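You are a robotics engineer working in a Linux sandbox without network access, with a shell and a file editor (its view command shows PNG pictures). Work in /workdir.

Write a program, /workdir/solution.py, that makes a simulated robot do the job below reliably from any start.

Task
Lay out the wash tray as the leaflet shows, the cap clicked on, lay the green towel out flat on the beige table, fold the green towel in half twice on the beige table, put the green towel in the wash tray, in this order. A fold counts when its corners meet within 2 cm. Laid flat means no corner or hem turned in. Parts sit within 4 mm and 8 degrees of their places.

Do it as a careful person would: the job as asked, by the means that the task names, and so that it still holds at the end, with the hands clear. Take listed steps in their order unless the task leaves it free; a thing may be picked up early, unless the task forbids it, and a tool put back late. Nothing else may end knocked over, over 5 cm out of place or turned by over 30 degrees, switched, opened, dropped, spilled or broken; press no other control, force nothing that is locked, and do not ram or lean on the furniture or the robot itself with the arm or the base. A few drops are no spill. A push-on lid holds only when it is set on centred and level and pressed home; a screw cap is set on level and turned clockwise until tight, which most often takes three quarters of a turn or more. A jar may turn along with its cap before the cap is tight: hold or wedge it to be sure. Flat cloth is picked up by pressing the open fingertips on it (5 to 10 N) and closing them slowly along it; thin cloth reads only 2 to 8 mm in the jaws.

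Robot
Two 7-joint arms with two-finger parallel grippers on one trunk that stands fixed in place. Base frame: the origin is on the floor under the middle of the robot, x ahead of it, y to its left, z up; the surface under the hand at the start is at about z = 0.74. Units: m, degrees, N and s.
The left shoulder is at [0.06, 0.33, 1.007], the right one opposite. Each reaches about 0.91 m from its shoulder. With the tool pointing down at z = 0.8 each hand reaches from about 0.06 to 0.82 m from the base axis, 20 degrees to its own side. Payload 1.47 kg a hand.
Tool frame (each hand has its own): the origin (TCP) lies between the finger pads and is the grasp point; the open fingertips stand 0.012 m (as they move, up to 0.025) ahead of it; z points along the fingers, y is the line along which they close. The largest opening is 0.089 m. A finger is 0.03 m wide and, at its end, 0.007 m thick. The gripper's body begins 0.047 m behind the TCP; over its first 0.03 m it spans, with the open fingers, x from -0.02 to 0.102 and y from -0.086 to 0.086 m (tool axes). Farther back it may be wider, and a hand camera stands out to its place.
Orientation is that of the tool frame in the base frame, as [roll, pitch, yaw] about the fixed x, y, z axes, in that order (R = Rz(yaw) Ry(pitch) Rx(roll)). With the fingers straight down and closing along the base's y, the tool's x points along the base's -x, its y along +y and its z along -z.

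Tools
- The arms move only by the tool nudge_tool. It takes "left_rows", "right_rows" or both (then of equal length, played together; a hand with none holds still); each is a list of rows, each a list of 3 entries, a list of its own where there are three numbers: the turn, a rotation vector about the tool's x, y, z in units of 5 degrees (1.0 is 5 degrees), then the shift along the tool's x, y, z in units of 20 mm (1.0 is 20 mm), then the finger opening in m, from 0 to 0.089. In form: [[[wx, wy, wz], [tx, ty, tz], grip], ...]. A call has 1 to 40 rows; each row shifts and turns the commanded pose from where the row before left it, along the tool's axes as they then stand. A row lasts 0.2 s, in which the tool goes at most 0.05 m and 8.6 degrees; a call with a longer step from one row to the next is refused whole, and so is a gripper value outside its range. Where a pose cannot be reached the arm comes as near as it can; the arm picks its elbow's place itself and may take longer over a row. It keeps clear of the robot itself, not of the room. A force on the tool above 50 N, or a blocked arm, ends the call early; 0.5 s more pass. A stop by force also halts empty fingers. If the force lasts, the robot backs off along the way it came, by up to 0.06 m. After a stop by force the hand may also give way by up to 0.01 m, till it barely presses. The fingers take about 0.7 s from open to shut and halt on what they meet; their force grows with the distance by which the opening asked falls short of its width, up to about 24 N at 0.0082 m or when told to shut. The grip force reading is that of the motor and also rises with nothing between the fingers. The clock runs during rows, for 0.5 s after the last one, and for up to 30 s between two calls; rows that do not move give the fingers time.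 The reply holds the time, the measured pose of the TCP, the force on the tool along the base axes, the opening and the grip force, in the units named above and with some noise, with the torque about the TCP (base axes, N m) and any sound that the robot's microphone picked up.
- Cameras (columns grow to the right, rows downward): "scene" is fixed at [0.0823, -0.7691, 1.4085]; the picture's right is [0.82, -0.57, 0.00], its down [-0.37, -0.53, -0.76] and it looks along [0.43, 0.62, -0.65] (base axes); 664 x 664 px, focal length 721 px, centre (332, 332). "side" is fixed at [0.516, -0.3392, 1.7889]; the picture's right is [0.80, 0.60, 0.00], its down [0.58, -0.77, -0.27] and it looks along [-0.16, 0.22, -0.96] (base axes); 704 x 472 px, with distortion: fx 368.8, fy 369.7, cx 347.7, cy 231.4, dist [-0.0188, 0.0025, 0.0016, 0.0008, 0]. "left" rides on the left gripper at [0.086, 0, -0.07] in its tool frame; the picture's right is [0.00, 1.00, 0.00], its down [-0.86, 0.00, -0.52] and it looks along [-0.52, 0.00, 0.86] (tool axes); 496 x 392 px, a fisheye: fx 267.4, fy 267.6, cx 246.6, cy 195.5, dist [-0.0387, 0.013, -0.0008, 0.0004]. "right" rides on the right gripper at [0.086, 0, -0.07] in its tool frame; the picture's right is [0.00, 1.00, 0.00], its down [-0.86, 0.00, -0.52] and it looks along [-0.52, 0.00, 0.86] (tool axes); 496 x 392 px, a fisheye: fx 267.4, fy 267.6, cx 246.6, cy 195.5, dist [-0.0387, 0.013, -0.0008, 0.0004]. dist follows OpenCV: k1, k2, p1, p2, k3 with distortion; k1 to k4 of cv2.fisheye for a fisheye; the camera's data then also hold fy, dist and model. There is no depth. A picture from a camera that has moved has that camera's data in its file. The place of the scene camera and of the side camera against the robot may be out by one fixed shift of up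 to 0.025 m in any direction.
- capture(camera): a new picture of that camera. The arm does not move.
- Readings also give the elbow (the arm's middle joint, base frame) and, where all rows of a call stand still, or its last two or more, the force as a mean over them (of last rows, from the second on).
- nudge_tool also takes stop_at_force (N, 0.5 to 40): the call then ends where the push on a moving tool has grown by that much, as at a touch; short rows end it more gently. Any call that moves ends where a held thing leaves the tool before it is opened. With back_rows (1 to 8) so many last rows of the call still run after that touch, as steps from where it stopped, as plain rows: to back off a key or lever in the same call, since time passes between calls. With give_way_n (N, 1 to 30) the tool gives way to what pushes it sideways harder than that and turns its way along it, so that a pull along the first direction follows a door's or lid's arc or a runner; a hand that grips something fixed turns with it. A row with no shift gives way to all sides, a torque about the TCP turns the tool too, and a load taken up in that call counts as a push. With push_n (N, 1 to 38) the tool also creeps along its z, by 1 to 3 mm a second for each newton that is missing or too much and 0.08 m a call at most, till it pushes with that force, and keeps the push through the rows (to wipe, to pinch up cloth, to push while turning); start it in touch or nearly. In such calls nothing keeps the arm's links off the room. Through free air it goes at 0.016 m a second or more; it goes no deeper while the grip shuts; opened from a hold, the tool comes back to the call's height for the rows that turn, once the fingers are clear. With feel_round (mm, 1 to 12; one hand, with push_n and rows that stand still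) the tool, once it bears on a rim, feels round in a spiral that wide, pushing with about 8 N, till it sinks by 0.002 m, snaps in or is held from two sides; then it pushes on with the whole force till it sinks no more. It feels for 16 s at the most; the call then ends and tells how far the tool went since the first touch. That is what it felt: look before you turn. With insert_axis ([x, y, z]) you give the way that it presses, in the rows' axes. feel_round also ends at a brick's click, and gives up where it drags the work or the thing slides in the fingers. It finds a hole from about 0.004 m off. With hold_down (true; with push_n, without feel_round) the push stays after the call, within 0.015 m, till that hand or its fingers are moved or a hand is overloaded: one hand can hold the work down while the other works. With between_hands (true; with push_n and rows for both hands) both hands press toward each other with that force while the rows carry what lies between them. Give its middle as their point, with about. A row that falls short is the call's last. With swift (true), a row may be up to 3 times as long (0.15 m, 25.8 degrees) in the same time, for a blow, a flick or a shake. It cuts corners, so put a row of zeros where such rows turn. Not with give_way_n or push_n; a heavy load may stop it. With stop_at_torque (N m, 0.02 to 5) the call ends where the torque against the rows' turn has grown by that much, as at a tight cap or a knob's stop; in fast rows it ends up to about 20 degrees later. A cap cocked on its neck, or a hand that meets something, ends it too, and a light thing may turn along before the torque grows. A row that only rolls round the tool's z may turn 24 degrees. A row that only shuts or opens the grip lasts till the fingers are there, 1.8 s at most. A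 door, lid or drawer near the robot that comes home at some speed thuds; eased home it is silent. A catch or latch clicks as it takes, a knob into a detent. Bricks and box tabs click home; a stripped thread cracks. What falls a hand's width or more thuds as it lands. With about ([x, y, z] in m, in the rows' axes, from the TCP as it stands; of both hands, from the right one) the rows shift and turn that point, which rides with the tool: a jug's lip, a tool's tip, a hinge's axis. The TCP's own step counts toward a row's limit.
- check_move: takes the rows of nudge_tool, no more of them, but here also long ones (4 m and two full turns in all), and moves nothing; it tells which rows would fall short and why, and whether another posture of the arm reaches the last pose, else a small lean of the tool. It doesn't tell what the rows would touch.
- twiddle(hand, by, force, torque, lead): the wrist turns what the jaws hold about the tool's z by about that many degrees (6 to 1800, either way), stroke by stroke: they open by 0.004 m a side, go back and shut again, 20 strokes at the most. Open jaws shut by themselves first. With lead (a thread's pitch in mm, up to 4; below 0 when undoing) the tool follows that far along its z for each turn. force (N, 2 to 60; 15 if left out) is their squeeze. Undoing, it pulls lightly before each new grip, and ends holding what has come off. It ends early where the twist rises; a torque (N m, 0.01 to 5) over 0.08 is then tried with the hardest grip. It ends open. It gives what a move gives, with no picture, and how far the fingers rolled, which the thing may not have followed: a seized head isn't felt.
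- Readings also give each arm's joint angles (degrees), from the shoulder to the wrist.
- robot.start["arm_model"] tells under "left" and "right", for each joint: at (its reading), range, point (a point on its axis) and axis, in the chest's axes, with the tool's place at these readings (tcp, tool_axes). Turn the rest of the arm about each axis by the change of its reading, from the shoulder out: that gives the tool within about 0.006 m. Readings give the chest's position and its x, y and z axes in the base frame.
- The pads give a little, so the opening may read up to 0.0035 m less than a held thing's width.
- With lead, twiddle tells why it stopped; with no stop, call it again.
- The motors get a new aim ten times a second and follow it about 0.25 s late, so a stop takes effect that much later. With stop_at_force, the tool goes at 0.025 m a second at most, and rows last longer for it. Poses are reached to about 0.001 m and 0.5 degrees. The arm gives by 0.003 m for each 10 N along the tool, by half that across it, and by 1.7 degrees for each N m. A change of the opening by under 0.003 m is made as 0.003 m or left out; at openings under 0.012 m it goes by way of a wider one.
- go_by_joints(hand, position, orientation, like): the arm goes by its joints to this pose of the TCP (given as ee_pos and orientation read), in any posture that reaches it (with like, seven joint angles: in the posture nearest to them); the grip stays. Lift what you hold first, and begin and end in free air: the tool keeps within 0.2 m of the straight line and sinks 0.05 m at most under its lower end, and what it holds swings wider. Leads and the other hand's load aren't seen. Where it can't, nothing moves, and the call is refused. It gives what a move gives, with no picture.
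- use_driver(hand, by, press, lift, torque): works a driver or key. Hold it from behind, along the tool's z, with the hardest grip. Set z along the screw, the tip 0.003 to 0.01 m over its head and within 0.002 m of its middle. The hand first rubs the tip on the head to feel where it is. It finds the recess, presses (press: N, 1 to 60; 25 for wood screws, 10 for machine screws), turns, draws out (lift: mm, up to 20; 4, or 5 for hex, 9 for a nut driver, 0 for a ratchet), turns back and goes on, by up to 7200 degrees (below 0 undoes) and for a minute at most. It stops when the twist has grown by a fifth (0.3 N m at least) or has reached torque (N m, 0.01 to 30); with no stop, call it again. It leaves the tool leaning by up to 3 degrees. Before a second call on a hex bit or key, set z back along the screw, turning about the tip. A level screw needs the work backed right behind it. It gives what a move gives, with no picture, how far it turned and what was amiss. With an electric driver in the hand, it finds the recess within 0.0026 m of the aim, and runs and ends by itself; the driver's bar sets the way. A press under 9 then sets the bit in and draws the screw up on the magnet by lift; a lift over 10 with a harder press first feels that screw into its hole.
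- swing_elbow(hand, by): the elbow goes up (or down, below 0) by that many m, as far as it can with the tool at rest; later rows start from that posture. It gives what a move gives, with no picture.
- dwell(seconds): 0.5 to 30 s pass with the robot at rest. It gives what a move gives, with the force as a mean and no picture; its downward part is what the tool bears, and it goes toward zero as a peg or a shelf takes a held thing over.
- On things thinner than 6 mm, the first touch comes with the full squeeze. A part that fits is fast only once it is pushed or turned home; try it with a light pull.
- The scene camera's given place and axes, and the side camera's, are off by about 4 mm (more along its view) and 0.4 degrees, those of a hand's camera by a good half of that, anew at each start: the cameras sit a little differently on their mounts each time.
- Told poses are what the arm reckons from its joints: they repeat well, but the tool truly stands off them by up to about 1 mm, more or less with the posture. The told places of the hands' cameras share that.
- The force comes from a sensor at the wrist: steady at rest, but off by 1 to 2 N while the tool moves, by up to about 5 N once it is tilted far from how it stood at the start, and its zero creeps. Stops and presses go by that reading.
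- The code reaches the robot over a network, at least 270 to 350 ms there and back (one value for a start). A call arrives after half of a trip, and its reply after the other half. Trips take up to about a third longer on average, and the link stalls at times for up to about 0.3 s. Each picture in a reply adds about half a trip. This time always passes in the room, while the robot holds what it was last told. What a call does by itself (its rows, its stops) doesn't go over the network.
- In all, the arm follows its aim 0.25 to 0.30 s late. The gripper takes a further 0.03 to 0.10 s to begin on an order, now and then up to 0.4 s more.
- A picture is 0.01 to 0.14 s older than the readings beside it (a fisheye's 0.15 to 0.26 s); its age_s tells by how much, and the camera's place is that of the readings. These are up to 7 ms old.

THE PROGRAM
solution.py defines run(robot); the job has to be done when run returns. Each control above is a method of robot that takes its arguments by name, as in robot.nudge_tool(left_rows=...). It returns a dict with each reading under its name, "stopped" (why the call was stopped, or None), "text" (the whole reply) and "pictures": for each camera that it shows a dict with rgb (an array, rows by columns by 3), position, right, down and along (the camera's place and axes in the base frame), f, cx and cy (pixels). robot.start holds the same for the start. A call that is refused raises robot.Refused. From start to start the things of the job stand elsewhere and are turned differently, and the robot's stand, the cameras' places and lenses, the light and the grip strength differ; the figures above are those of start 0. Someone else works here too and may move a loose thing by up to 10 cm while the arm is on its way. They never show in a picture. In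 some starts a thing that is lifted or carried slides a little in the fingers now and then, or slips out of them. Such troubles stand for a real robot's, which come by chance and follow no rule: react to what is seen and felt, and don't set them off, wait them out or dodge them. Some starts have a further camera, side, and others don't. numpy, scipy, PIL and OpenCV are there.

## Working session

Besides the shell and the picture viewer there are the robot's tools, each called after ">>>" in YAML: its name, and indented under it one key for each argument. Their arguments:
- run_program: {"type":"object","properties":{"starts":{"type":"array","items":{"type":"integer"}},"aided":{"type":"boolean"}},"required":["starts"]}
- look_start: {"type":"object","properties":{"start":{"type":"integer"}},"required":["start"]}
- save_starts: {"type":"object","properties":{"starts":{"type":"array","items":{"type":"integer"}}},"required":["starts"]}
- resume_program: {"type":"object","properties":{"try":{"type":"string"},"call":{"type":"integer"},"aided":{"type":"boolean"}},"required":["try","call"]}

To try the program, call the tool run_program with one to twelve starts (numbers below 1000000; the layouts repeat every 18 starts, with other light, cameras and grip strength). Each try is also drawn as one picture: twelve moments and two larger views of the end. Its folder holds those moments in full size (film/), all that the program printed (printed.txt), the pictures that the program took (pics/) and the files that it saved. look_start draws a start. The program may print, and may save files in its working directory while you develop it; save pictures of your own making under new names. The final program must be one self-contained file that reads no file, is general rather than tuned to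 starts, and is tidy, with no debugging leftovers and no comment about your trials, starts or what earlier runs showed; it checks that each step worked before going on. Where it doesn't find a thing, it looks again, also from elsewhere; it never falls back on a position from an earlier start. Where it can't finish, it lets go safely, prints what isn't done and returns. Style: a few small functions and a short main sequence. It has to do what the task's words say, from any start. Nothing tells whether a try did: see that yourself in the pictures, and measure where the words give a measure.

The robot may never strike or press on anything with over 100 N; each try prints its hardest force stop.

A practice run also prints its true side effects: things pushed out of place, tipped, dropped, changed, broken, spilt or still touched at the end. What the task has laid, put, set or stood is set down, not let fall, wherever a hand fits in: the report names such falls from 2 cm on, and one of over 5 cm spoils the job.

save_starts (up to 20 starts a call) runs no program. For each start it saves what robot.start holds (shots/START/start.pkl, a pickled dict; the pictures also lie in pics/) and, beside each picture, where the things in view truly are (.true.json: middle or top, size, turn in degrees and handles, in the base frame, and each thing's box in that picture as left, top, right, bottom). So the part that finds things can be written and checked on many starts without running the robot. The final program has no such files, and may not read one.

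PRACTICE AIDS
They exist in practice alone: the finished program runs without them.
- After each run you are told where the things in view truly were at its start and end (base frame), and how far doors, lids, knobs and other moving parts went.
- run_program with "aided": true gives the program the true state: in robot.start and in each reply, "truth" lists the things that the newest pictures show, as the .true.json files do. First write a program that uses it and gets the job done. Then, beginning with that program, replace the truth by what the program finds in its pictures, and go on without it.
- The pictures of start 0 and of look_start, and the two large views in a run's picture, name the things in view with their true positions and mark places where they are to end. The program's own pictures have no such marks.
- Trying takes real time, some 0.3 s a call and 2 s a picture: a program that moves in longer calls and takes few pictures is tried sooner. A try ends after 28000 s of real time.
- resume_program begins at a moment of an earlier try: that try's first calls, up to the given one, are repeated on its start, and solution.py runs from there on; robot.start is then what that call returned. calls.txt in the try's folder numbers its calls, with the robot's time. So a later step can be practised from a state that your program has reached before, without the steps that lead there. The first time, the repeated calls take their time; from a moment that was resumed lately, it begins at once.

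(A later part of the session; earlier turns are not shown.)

```bash
cd /workdir; cat lib.py lg.sh m.py o1.py build.sh fake.py mkbases.py; ls runs; ls runs/013_start0 | head -50
```

```text
note=print
import pickle, glob, sys, json, time
for f in ['head','motion','cam','shapes','room','parts']: exec(open(f'/workdir/src/{f}.py').read())
np.set_printoptions(precision=4, suppress=True, linewidth=200)
def load(run,n):
    r=pickle.load(open(glob.glob(f'/workdir/runs/{run}/cap{n:03d}.pkl')[0],'rb')); return r
def view(r): return View(list(r['pictures'].values())[0])
def ortho(v,x0,x1,y0,y1,h,res):
    xs=np.arange(x1,x0,-res); ys=np.arange(y1,y0,-res)
    P=np.stack([*np.meshgrid(xs,ys,indexing='ij'),np.full((len(xs),len(ys)),TABLE+h)],-1)
    px=v.pixels(P).astype(np.float32)
    return cv2.remap(np.ascontiguousarray(v.rgb[:,:,::-1]),px[...,0],px[...,1],cv2.INTER_CUBIC)
def tile(ims,cols,out):
    H=max(i.shape[0] for i in ims); W=max(i.shape[1] for i in ims)
    ims=[np.pad(i,((0,H-i.shape[0]),(0,W-i.shape[1]),(0,0))) for i in ims]
    while len(ims)%cols: ims.append(ims[0]*0)
    cv2.imwrite(out,np.vstack([np.hstack(ims[i:i+cols]) for i in range(0,len(ims),cols)]))
PAL=np.array([(140,170,180),(255,255,255),(120,120,120),(0,0,0),(30,70,120),(0,160,0),(200,160,255),(160,0,200),(0,120,255),(0,230,230),(255,0,0)],np.uint8)
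def labimg(v): return (PAL[v.labels]*(0.5+0.5*v.clear[...,None])).astype(np.uint8)
TRUE={'white soap dish':DISH,'pink soap':SOAP,'orange hand scrubber':SCRUBBER,'yellow lotion bottle':BOTTLE,'white push cap':CAP}
import re
def caps(run): return sorted(int(f[-7:-4]) for f in glob.glob(f'/workdir/runs/{run}/cap*.pkl'))
def hmap(pts):
    H=np.zeros((90,150)); i=np.round((pts[:,0]-0.15)/0.01).astype(int); j=np.round((pts[:,1]+0.7)/0.01).astype(int)
    np.maximum.at(H,(i,j),pts[:,2]-TABLE)
    return cv2.resize(cv2.applyColorMap((H[::-1,::-1]/0.27*255).astype(np.uint8),cv2.COLORMAP_TURBO),None,fx=3.3,fy=3.3,interpolation=cv2.INTER_NEAREST)

_B={}
def vw(run,n,mount=np.zeros(6)):
    r=load(run,n); h=list(r['pictures'])[0]; s=int(run.split('start')[1].split('_')[0])
    if (run,h) not in _B:
        import os
        f=f'/workdir/runs/{run}/start.pkl'
        st=pickle.load(open(f if os.path.exists(f) else f'/workdir/shots/{s}/start.pkl','rb')); _B[run,h]=View(st['pictures'][h]).beige
    v=View(r['pictures'][h],mount,_B[run,h]); v.hand=h; v.truth={t['name']:t for t in r.get('truth') or []}; v.n=n
    return v

class FakeRobot:
    Refused=Exception
    def __init__(s,n): s.start=pickle.load(open(f'/workdir/shots/{n}/start.pkl','rb'))
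#!/bin/bash
# lg.sh run [from] [to]
sed 's/np.float64//g; s/array//g; s/  */ /g; s/\[ /[/g; s/ q\[[^]]*\]//g' runs/$1/log.txt | sed -n "${2:-1},${3:-9999}p" | cut -c1-${W:-230}
import cv2,numpy as np,sys
# m.py out cols height files...
out=sys.argv[1]; cols=int(sys.argv[2]); H=int(sys.argv[3]); ims=[]
for f in sys.argv[4:]:
    im=cv2.imread(f)
    if im.shape[:2]==(392,496): im=im[::-1,::-1]
    im=cv2.resize(im,None,fx=H/im.shape[0],fy=H/im.shape[0],interpolation=cv2.INTER_AREA if H<im.shape[0] else cv2.INTER_CUBIC)
    cv2.putText(im,f.split('/')[-1][:-4],(5,18),0,0.55,(0,255,255),1); ims.append(im)
rows=[np.hstack(ims[i:i+cols]) for i in range(0,len(ims),cols)]
W=max(r.shape[1] for r in rows)
cv2.imwrite(out,np.vstack([np.pad(r,((0,0),(0,W-r.shape[1]),(0,0))) for r in rows]))
exec(open('lib.py').read()); exec(open('bases.py').read().split('\n')[0])
B=BASES[11]; ims=[]
for run,n in (('012_start11',3),('012_start11',23),('012_start11',41),('012_start11',56)):
    r=load(run,n); v=View(r['pictures']['right'],np.array(B['mount']),np.float32(B['beige']['right']))
    im=ortho(v,0.27,0.72,-0.29,0.25,0.004,0.001)
    for t in r['truth']:
        if t['name']=='green towel':
            for c in t['own_corners']: cv2.circle(im,(int((0.25-c[1])*1000),int((0.72-c[0])*1000)),3,(0,0,255),-1)
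    ims.append(im)
tile(ims,2,'v/a.png')
#!/bin/bash
# build.sh parts... -> solution.py
cd /workdir; cat "$@" > solution.py; python3 -m py_compile solution.py; date
"""smoke test: kinematic stand-in that replays stored pictures. fake.py start run:n run:n ..."""
import sys, pickle, glob, os, numpy as np
from scipy.spatial.transform import Rotation as R
class Fake:
    class Refused(Exception): pass
    def __init__(s, start, pics):
        s.start = pickle.load(open(start, 'rb')); s.pics = pics; s.r = {k: v for k, v in s.start.items() if k not in ('pictures', 'truth')}; s.r.update(text='', stopped=None); s.truth = s.start.get('truth')
    def out(s): s.r['t'] += 1; return dict(s.r, truth=s.truth)
    def capture(s, camera):
        if camera == 'scene': return dict(pictures={'scene': s.start['pictures']['scene']}, truth=s.truth, text='')
        p = pickle.load(open(s.pics.pop(0) if len(s.pics) > 1 else s.pics[0], 'rb')); s.truth = p.get('truth') or s.truth
        return dict(p, pictures={camera: list(p['pictures'].values())[0]}, text='')
    def dwell(s, seconds): return s.out()
    def go_by_joints(s, hand, position, orientation, like):
        s.r[hand + '_ee_pos'] = position; s.r[hand + '_orientation'] = orientation; return s.out()
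    def nudge_tool(s, **k):
        for h in ('left', 'right'):
            p = np.array(s.r[h + '_ee_pos']); A = R.from_euler('xyz', s.r[h + '_orientation'], degrees=True).as_matrix()
            assert len(k.get(h + '_rows', [])) <= 40
            for w, t, g in k.get(h + '_rows', []):
                assert np.linalg.norm(w) * 5 <= 8.6 and np.linalg.norm(t) * .02 <= 0.05, (w, t)
                p = p + A @ np.array(t) * .02; A = A @ R.from_rotvec(np.array(w) * 5, degrees=True).as_matrix(); s.r[h + '_finger_gap'] = max(g, 0.005)
            p[2] = max(p[2], 0.767)
            s.r[h + '_ee_pos'] = p.round(4).tolist(); s.r[h + '_orientation'] = R.from_matrix(A).as_euler('xyz', degrees=True).tolist()
        return s.out()
if __name__ == '__main__':
    pics = []
    for a in sys.argv[2:]:
        run, n = a.split(':'); fs = sorted(glob.glob(f'/workdir/runs/{run}/cap*.pkl'))
        pics += fs[:int(n[1:])] if n[0] == '<' else [f'/workdir/runs/{run}/cap{int(n):03d}.pkl']
    os.makedirs('/tmp/fk', exist_ok=True); os.chdir('/tmp/fk'); g = {}
    exec(compile(open('/workdir/solution.py').read(), 'solution.py', 'exec'), g); g['run'](Fake(f'/workdir/runs/{sys.argv[1]}/start.pkl', pics))
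import pickle,re,sys
exec(open('lib.py').read())
out={}
for run,call in [a.split(':') for a in sys.argv[1:]]:
    st=pickle.load(open(f'runs/{run}/start.pkl','rb')); L=open(f'runs/{run}/log.txt').read().split('\n')
    stop=[i for i,l in enumerate(L) if l.startswith(f'  #{call} ')][0]
    tr=[l for l in L[:stop] if l.startswith('tray')]
    nums=lambda s:[float(x) for x in re.findall(r'-?\d+\.?\d*(?:e-?\d+)?',s)]
    out[int(run.split('start')[1])]=dict(arm_model=st['arm_model'],chest=st['chest position'],beige={h:View(st['pictures'][h]).beige.tolist() for h in SIDE},mount=[x/1000 for x in nums(tr[0])[4:10]],tray=nums(tr[-1])[:4],f=list(st['pictures']['scene']['position']))
    print(run,L[stop][:100],out[int(run.split('start')[1])]['tray'],st['pictures']['scene']['position'])
open('bases.py','w').write('BASES = '+repr(out)+'\n'+'''
def resume(robot):
    robot = Spy(robot)
    f = np.array(robot.capture(camera='scene')['pictures']['scene']['position'])
    key = min(BASES, key=lambda k: np.linalg.norm(BASES[k]['f'] - f)); base = BASES[key]
    robot.start = dict(robot.dwell(seconds=0.5), arm_model=base['arm_model']); robot.start['chest position'] = base['chest']
    b = Bench.__new__(Bench); Arms.__init__(b, robot)
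    b.mount = {'left': np.zeros(6), 'right': np.array(base['mount'])}; b.beige = {h: np.array(v, np.float32) for h, v in base['beige'].items()}
    b.tray = np.array(base['tray']); b.grip = {h: (b.gap(h) if b.gap(h) > 0.015 else 0.0) for h in SIDE}; b.key = key
    print('base', key, b.tray)
    return b
''')
002_start0
003_start0
004_start2
004_start3
004_start7
005_start1
005_start13
005_start16
006_start0
006_start10
006_start12
006_start15
006_start17
006_start3
006_start4
006_start7
007_start0
007_start10
007_start12
007_start3
007_start4
007_start7
008_start1
008_start2
008_start4
008_start5
008_start6
008_start7
009_start0
009_start1
009_start11
009_start3
009_start8
009_start9
010_start3
011_start11
012_start11
013_start0
013_start12
013_start17
013_start2
013_start3
013_start4
calls.txt
cap004.pkl
cap006.pkl
cap008.pkl
cap010.pkl
cap012.pkl
cap014.pkl
cap017.pkl
cap021.pkl
cap025.pkl
cap026.pkl
cap042.pkl
cap056.pkl
cap063.pkl
cap077.pkl
cap084.pkl
cap098.pkl
cap105.pkl
cap119.pkl
cap134.pkl
cap142.pkl
film
film.png
log.txt
pics
printed.txt
solution.py
start.pkl
```

```bash
cd /workdir; W=260 ./lg.sh 013_start0 28 150
```

```text
tray [0.3953 -0.3898 0. -0.0099] [0.1013 -0.1342 0.3484 -1.7291 -0.0415 -2.3538]
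 #26 capture scene real 73 took 1.9
 #27 49.9 (1.5) nudge r [0.4936, -0.3902, 1.0105] F[-0.1, -0.2, -0.2] g88.8/0 
 #28 52.9 (2.6) go_by r [0.5286, -0.1654, 1.0102] F[-0.1, 0.3, 0.1] g88.8/0 
 #29 54.8 (1.6) nudge r [0.528, -0.1656, 0.7743] F[-0.1, 0.1, 0.2] g78.4/0 
 #30 57.6 (3.8) nudge r [0.5277, -0.166, 0.7743] F[-0.18, 0.07, -0.12] g58.0/23 
 TRUE white soap dish [0.527, -0.166, 0.749] -150.0 0
 #31 60.9 (5.6) nudge r [0.5004, -0.3047, 0.7996] F[-0.2, 0.0, -0.7] g58.0/23 
 TRUE white soap dish [0.501, -0.305, 0.774] -90.0 0
 #32 62.2 (2.1) nudge r [0.5001, -0.3045, 0.7995] F[-0.08, 0.07, -0.19] g70.3/0 
 TRUE white soap dish [0.501, -0.305, 0.769] -90.0 0
 #33 64.1 (2.3) nudge r [0.5012, -0.3043, 1.01] F[0.2, 0.1, 0.1] g70.3/0 
 #34 67.6 (4.3) go_by r [0.6033, -0.0409, 1.0096] F[-0.2, -0.2, 0.1] g70.3/0 
 #35 69.6 (3.3) nudge r [0.6026, -0.041, 0.7736] F[0.0, -0.2, -0.3] g51.5/0 
 #36 71.9 (2.6) nudge r [0.6032, -0.0402, 0.7746] F[0.06, -0.06, 0.05] g31.9/23 
 TRUE orange hand scrubber [0.603, -0.04, 0.755] -97.0 0
 #37 75.6 (6.7) nudge r [0.5009, -0.3989, 0.7977] F[-0.1, 0.1, -0.4] g31.9/24 
 TRUE orange hand scrubber [0.501, -0.399, 0.776] -90.0 0
 #38 76.9 (2.4) nudge r [0.5005, -0.3983, 0.7979] F[-0.2, 0.07, -0.18] g43.7/0 
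 TRUE orange hand scrubber [0.5, -0.398, 0.773] -90.0 0
 #39 78.9 (2.0) nudge r [0.5012, -0.3978, 1.0101] F[-0.3, 0.4, -0.3] g43.7/0 
 #40 82.7 (3.6) go_by r [0.4655, -0.0198, 1.0799] F[0.2, 0.2, -0.1] g43.7/0 
 #41 84.3 (2.1) nudge r [0.4653, -0.0198, 1.08] F[0.1, 0.2, -0.5] g88.8/0 
 #42 capture right real 121 took 1.8
RESULT heap [[-52, 413], [-76, 313], [-118, 508], [46, 403]] z [3. 15. 3. 13.] d01,12,23,30,02,13 [103, 199, 194, 99, 115, 151] 0.815 0.23
lay {'right': (([0.319, -0.077]), (-87.7529933293119)), 'left': (([0.441, 0.013]), (-42.30550135390275))} {'left': (25, ([0.4225, 0.0298]), (92.69449864609726), (92.30550135390274), (0.012713074496710702)), 'right': (0, ([0.3182, -0.057 ]), (92.2470066706881),
 #43 91.7 (6.7) go_by r [0.3187, -0.0569, 1.01] F[-0.1, 0.1, -0.1] g88.8/0 
 #44 93.6 (3.3) nudge r [0.317, -0.0565, 0.8008] F[-0.1, -0.1, -0.2] g39.5/0 
 #45 96.1 (6.5) nudge {'stop_at_force': 3} r [0.3185, -0.0563, 0.7702] F[-0.4, -0.2, 1.8] g39.5/0 STOP
 TRUE towel [[0.344, 0.021, 0.743], [0.306, -0.078, 0.75], [0.277, 0.118, 0.743], [0.441, 0.013, 0.753]] 0.815 0.23 
 #46 97.3 (4.2) nudge {'push_n': 7} r [0.3186, -0.0563, 0.7688] F[-0.31, -0.75, 3.89] g40.0/1 
 TRUE towel [[0.344, 0.021, 0.743], [0.305, -0.078, 0.749], [0.277, 0.118, 0.743], [0.441, 0.012, 0.753]] 0.815 0.23 
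 #47 100.2 (11.8) nudge {'push_n': 7} r [0.3197, -0.0557, 0.7694] F[1.03, -0.43, 6.6] g11.2/24 
 TRUE towel [[0.344, 0.021, 0.743], [0.32, -0.079, 0.751], [0.276, 0.118, 0.743], [0.441, 0.012, 0.753]] 0.815 0.22 
 #48 103.5 (14.5) go_by l [0.4222, 0.0298, 1.0095] F[-0.2, 0.0, 0.3] g88.8/0 
 TRUE towel [[0.344, 0.021, 0.743], [0.319, -0.079, 0.751], [0.276, 0.118, 0.743], [0.441, 0.012, 0.753]] 0.815 0.22 
 #49 105.3 (8.5) nudge l [0.4223, 0.0296, 0.8008] F[0.2, -0.1, 0.2] g40.0/0 
 TRUE towel [[0.344, 0.021, 0.743], [0.319, -0.079, 0.751], [0.276, 0.118, 0.743], [0.444, 0.015, 0.747]] 0.814 0.22 
 #50 107.6 (11.3) nudge {'stop_at_force': 3} l [0.4224, 0.0294, 0.7764] F[0.1, -0.1, 2.0] g40.0/0 STOP
 TRUE towel [[0.344, 0.02, 0.743], [0.319, -0.079, 0.752], [0.285, 0.111, 0.743], [0.45, 0.019, 0.745]] 0.81 0.22 
 #51 108.9 (6.9) nudge {'push_n': 7} l [0.4223, 0.0293, 0.7749] F[0.06, 0.15, 3.31] g40.0/1 
 #52 112.3 (20.7) nudge {'push_n': 7} l [0.4232, 0.0288, 0.7726] F[-0.75, 0.07, 6.33] g4.5/24 
 TRUE towel [[0.352, 0.019, 0.743], [0.319, -0.079, 0.752], [0.292, 0.103, 0.746], [0.442, 0.019, 0.743]] 0.806 0.22 
 #53 115.5 (15.9) nudge l [0.3243, 0.0456, 1.0567] F[-0.2, -0.1, -0.1] g3.9/24 r [0.3251, -0.0893, 1.0595] F[0.0, -0.2, -0.7] g8.4/18 
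 TRUE towel [[0.307, -0.12, 0.966], [0.348, -0.101, 1.042], [0.204, -0.045, 0.866], [0.331, 0.038, 1.009]] 1.077 0.18 
 #54 121.5 (22.5) nudge {'stop_at_force': 2.5} l [0.3249, 0.1597, 1.0583] F[0.1, -2.0, -0.1] g3.9/24 r [0.3255, -0.2049, 1.0587] F[0.0, 2.0, -0.7] g8.7/17 STOP
 TRUE towel [[0.31, -0.145, 0.921], [0.348, -0.216, 1.041], [0.221, 0.033, 0.91], [0.326, 0.144, 1.019]] 1.076 0.21 
 #55 122.8 (5.4) dwell {'seconds': 0.5} 
 TRUE towel [[0.306, -0.145, 0.921], [0.348, -0.216, 1.042], [0.214, 0.039, 0.911], [0.326, 0.143, 1.019]] 1.077 0.22 
tension [-0.19 3.92 -0.49]
span 0.3636024477365355
 #56 capture scene real 262 took 2.3
 TRUE towel [[0.307, -0.146, 0.921], [0.348, -0.216, 1.042], [0.221, 0.039, 0.907], [0.326, 0.143, 1.019]] 1.077 0.22 
 #57 128.6 (22.1) nudge l [0.5326, 0.1571, 0.7732] F[-2.3, -0.8, 8.9] g4.5/24 r [0.5321, -0.2006, 0.7723] F[-1.6, -0.1, 7.5] g8.4/16 
 TRUE towel [[0.406, -0.161, 0.743], [0.551, -0.217, 0.755], [0.474, -0.054, 0.754], [0.53, 0.145, 0.742]] 0.79 0.35 
 #58 137.1 (33.8) nudge l [0.5344, 0.1576, 0.7745] F[-0.2, -0.16, 0.03] g45.1/0 r [0.5327, -0.2007, 0.7736] F[-0.24, 0.18, 0.73] g44.8/0 
 TRUE towel [[0.406, -0.16, 0.743], [0.55, -0.215, 0.751], [0.475, -0.054, 0.754], [0.532, 0.126, 0.742]] 0.788 0.38 
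 #59 140.1 (8.4) nudge l [0.5302, 0.1577, 1.0081] F[-0.1, -0.1, -0.2] g45.1/0 r [0.5288, -0.1997, 1.0081] F[-0.1, 0.5, -0.1] g44.8/0 
 TRUE towel [[0.406, -0.16, 0.743], [0.548, -0.219, 0.751], [0.475, -0.054, 0.754], [0.53, 0.132, 0.743]] 0.786 0.38 
 #60 145.0 (5.0) go_by l [0.3602, 0.3999, 1.0996] F[0.0, 0.1, 0.2] g45.1/0 
 #61 150.2 (6.6) go_by r [0.4657, -0.0197, 1.0799] F[0.1, -0.1, -0.2] g44.8/0 
 #62 151.8 (1.3) nudge r [0.4653, -0.0193, 1.0797] F[0.0, -0.1, -0.2] g88.8/0 
 #63 capture right real 342 took 2.8
RESULT laid [[11, 230], [153, 171], [80, 336], [135, 522]] z [3. 11. 14. 3.] d01,12,23,30,02,13 [153, 180, 194, 317, 126, 351] 0.786 0.38
lay {'right': (([0.548, -0.219]), (-53.43451354012246)), 'left': (([0.475, -0.054]), (26.56505117735226))} {'left': (0, ([0.4571, -0.0629]), (26.56505117735226), (103.43494882264775), (0.044125101126730536)), 'right': (25, ([0.5331, -0.1989]), (-8.434513540122
 #64 154.7 (2.3) go_by r [0.5328, -0.1995, 1.0097] F[0.5, 0.0, -0.5] g88.8/0 
 #65 156.6 (3.9) nudge r [0.5345, -0.1992, 0.8007] F[0.2, 0.2, -0.1] g40.0/0 
 TRUE towel [[0.405, -0.16, 0.743], [0.547, -0.22, 0.749], [0.475, -0.054, 0.754], [0.53, 0.132, 0.743]] 0.784 0.38 
 #66 158.8 (7.3) nudge {'stop_at_force': 3} r [0.534, -0.1989, 0.7777] F[0.2, -0.2, 1.5] g40.0/0 STOP
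 TRUE towel [[0.405, -0.159, 0.743], [0.545, -0.226, 0.748], [0.475, -0.054, 0.754], [0.53, 0.132, 0.743]] 0.777 0.39 
 #67 160.1 (4.4) nudge {'push_n': 7} r [0.5336, -0.1986, 0.7762] F[0.28, -0.25, 3.02] g40.0/0 
 TRUE towel [[0.405, -0.159, 0.743], [0.545, -0.225, 0.746], [0.475, -0.054, 0.754], [0.53, 0.132, 0.743]] 0.776 0.39 
 #68 163.2 (10.9) nudge {'push_n': 7} r [0.535, -0.1983, 0.7744] F[0.19, 1.14, 6.54] g7.6/20 
 TRUE towel [[0.401, -0.161, 0.743], [0.548, -0.213, 0.742], [0.475, -0.056, 0.754], [0.531, 0.132, 0.743]] 0.776 0.38 
 #69 165.4 (8.7) go_by l [0.4572, -0.0633, 1.0091] F[-0.4, -0.7, 0.0] g45.1/0 
 #70 168.0 (8.2) nudge l [0.4571, -0.0633, 0.8005] F[0.3, -0.2, 0.0] g39.2/0 
 #71 170.3 (7.9) nudge {'stop_at_force': 3} l [0.4572, -0.0639, 0.7752] F[0.0, -0.1, 2.2] g39.5/1 STOP
 TRUE towel [[0.401, -0.161, 0.743], [0.548, -0.213, 0.743], [0.474, -0.057, 0.755], [0.531, 0.132, 0.743]] 0.776 0.39 
 #72 171.6 (3.7) nudge {'push_n': 7} l [0.4575, -0.064, 0.7739] F[-0.24, 0.06, 4.06] g39.5/1 
 TRUE towel [[0.401, -0.161, 0.743], [0.548, -0.213, 0.743], [0.474, -0.056, 0.755], [0.531, 0.132, 0.743]] 0.776 0.39 
 #73 173.8 (9.9) nudge {'push_n': 7} l [0.4584, -0.064, 0.7756] F[-0.77, 0.96, 7.69] g5.9/19 
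 TRUE towel [[0.402, -0.164, 0.744], [0.548, -0.212, 0.743], [0.472, -0.059, 0.764], [0.531, 0.132, 0.743]] 0.776 0.37 
 #74 177.7 (19.5) nudge l [0.5254, 0.0533, 1.0559] F[0.3, -0.4, -0.6] g5.6/18 r [0.5252, -0.1001, 1.058] F[-0.2, 0.2, -0.5] g6.7/18 
 TRUE towel [[0.477, -0.113, 0.845], [0.535, -0.11, 1.019], [0.541, 0.054, 1.045], [0.542, 0.111, 0.789]] 1.056 0.17 
 #75 179.3 (6.3) nudge {'stop_at_force': 2.5} l [0.5249, 0.0603, 1.0564] F[0.1, -2.6, 0.0] g5.6/18 r [0.5254, -0.1079, 1.0582] F[0.2, 2.2, -0.6] g6.7/18 STOP
 TRUE towel [[0.465, -0.079, 0.823], [0.536, -0.118, 1.019], [0.54, 0.061, 1.046], [0.549, 0.115, 0.788]] 1.056 0.18 
 #76 180.6 (4.7) dwell {'seconds': 0.5} 
 TRUE towel [[0.468, -0.076, 0.822], [0.536, -0.118, 1.019], [0.541, 0.062, 1.045], [0.549, 0.118, 0.788]] 1.056 0.18 
tension [-0.13 4.9 -0.45]
span 0.16851756584997302
 #77 capture scene real 443 took 2.7
 TRUE towel [[0.466, -0.073, 0.822], [0.536, -0.118, 1.019], [0.54, 0.062, 1.045], [0.556, 0.116, 0.787]] 1.056 0.18 
 #78 188.4 (35.4) nudge l [0.3134, 0.0547, 0.7769] F[4.9, 0.6, 17.4] g4.5/16 r [0.3087, -0.1038, 0.7699] F[1.1, -0.1, 4.4] g6.4/18 
 TRUE towel [[0.5, -0.109, 0.743], [0.297, -0.115, 0.741], [0.306, 0.065, 0.765], [0.499, 0.107, 0.743]] 0.791 0.41 
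 #79 192.1 (16.9) nudge l [0.3129, 0.0545, 0.7806] F[-0.38, -0.55, 1.75] g44.8/0 r [0.3077, -0.1032, 0.7713] F[0.03, 0.2, 0.05] g44.8/0 
 TRUE towel [[0.499, -0.11, 0.743], [0.285, -0.106, 0.743], [0.298, 0.086, 0.771], [0.51, 0.107, 0.744]] 0.804 0.43 
 #80 194.6 (7.5) nudge l [0.3148, 0.0548, 1.0075] F[-0.2, -0.1, -0.3] g44.8/0 r [0.3085, -0.1043, 1.0077] F[-0.4, 0.2, -0.8] g44.8/0 
 TRUE towel [[0.499, -0.11, 0.743], [0.257, -0.083, 0.743], [0.285, 0.094, 0.751], [0.51, 0.107, 0.744]] 0.778 0.48 
 #81 198.7 (4.9) go_by l [0.3604, 0.3999, 1.0999] F[0.2, -0.2, 0.0] g44.8/0 
 #82 201.6 (3.3) go_by r [0.466, -0.0205, 1.0797] F[0.0, 0.4, -0.5] g44.8/0 
 #83 203.2 (1.9) nudge r [0.4651, -0.0201, 1.0801] F[0.0, 0.4, -0.2] g88.8/0 
 #84 capture right real 516 took 3.1
RESULT laid [[104, 280], [-138, 307], [-110, 484], [115, 497]] z [3. 3. 11. 4.] d01,12,23,30,02,13 [243, 179, 225, 217, 295, 316] 0.778 0.48
lay {'right': (([0.257, -0.083]), (-154.2047010409291)), 'left': (([0.285, 0.094]), (123.84772060947525))} {'left': (25, ([0.2989, 0.0732]), (168.84772060947523), (6.152279390524768), (0.04388633045960569)), 'right': (25, ([0.2795, -0.0721]), (-289.20470104092
 #85 211.2 (8.2) go_by r [0.2797, -0.0727, 1.0098] F[0.1, 0.5, -0.1] g88.8/0 
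 #86 213.0 (2.2) nudge r [0.2785, -0.0721, 0.7995] F[0.0, -0.1, -0.2] g39.5/0 
 #87 215.5 (5.4) nudge {'stop_at_force': 3} r [0.2799, -0.0718, 0.7699] F[-0.2, 0.5, 1.9] g39.5/0 STOP
 TRUE towel [[0.499, -0.11, 0.743], [0.257, -0.078, 0.743], [0.285, 0.094, 0.751], [0.51, 0.107, 0.744]] 0.778 0.48 
 #88 216.8 (5.5) nudge {'push_n': 7} r [0.2808, -0.0714, 0.7687] F[-0.53, -0.59, 4.09] g39.5/0 
 TRUE towel [[0.499, -0.11, 0.743], [0.257, -0.078, 0.742], [0.285, 0.094, 0.751], [0.51, 0.107, 0.744]] 0.778 0.48 
 #89 219.7 (11.1) nudge {'push_n': 7} r [0.2821, -0.0695, 0.7712] F[1.08, -0.03, 7.85] g6.4/17 
 TRUE towel [[0.499, -0.11, 0.743], [0.275, -0.081, 0.744], [0.285, 0.096, 0.75], [0.51, 0.107, 0.744]] 0.777 0.47 
 #90 224.8 (19.5) go_by l [0.2989, 0.0722, 1.0097] F[0.3, -0.2, 0.0] g44.8/0 
 #91 227.2 (8.5) nudge l [0.298, 0.0728, 0.8002] F[0.2, -0.1, 0.1] g38.9/0 
 #92 229.5 (9.7) nudge {'stop_at_force': 3} l [0.2987, 0.0729, 0.775] F[0.2, 0.3, 2.5] g38.9/0 STOP
 TRUE towel [[0.499, -0.11, 0.743], [0.276, -0.081, 0.745], [0.285, 0.096, 0.745], [0.51, 0.107, 0.744]] 0.776 0.46 
 #93 230.8 (6.1) nudge {'push_n': 7} l [0.2989, 0.0725, 0.7738] F[-0.23, 0.27, 3.91] g39.2/1 
 TRUE towel [[0.499, -0.11, 0.743], [0.276, -0.081, 0.745], [0.286, 0.096, 0.744], [0.51, 0.107, 0.744]] 0.776 0.46 
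 #94 233.0 (9.9) nudge {'push_n': 7} l [0.2993, 0.0713, 0.7744] F[-0.47, -1.56, 7.32] g6.4/18 
 TRUE towel [[0.499, -0.11, 0.743], [0.276, -0.081, 0.745], [0.288, 0.1, 0.753], [0.51, 0.107, 0.743]] 0.778 0.46 
 #95 236.3 (17.3) nudge l [0.5256, 0.0503, 1.0568] F[0.2, -1.0, 0.2] g5.6/16 r [0.5246, -0.0941, 1.0583] F[-0.4, 0.8, -0.6] g5.9/16 
 TRUE towel [[0.564, -0.048, 0.797], [0.519, -0.108, 1.031], [0.556, 0.056, 0.856], [0.562, 0.062, 0.779]] 1.057 0.17 
 #96 237.8 (7.4) nudge {'stop_at_force': 2.5} l [0.5256, 0.0546, 1.0561] F[-0.1, -2.3, -0.3] g5.6/17 r [0.5252, -0.0983, 1.0593] F[-0.2, 2.2, -0.4] g5.9/16 STOP
```

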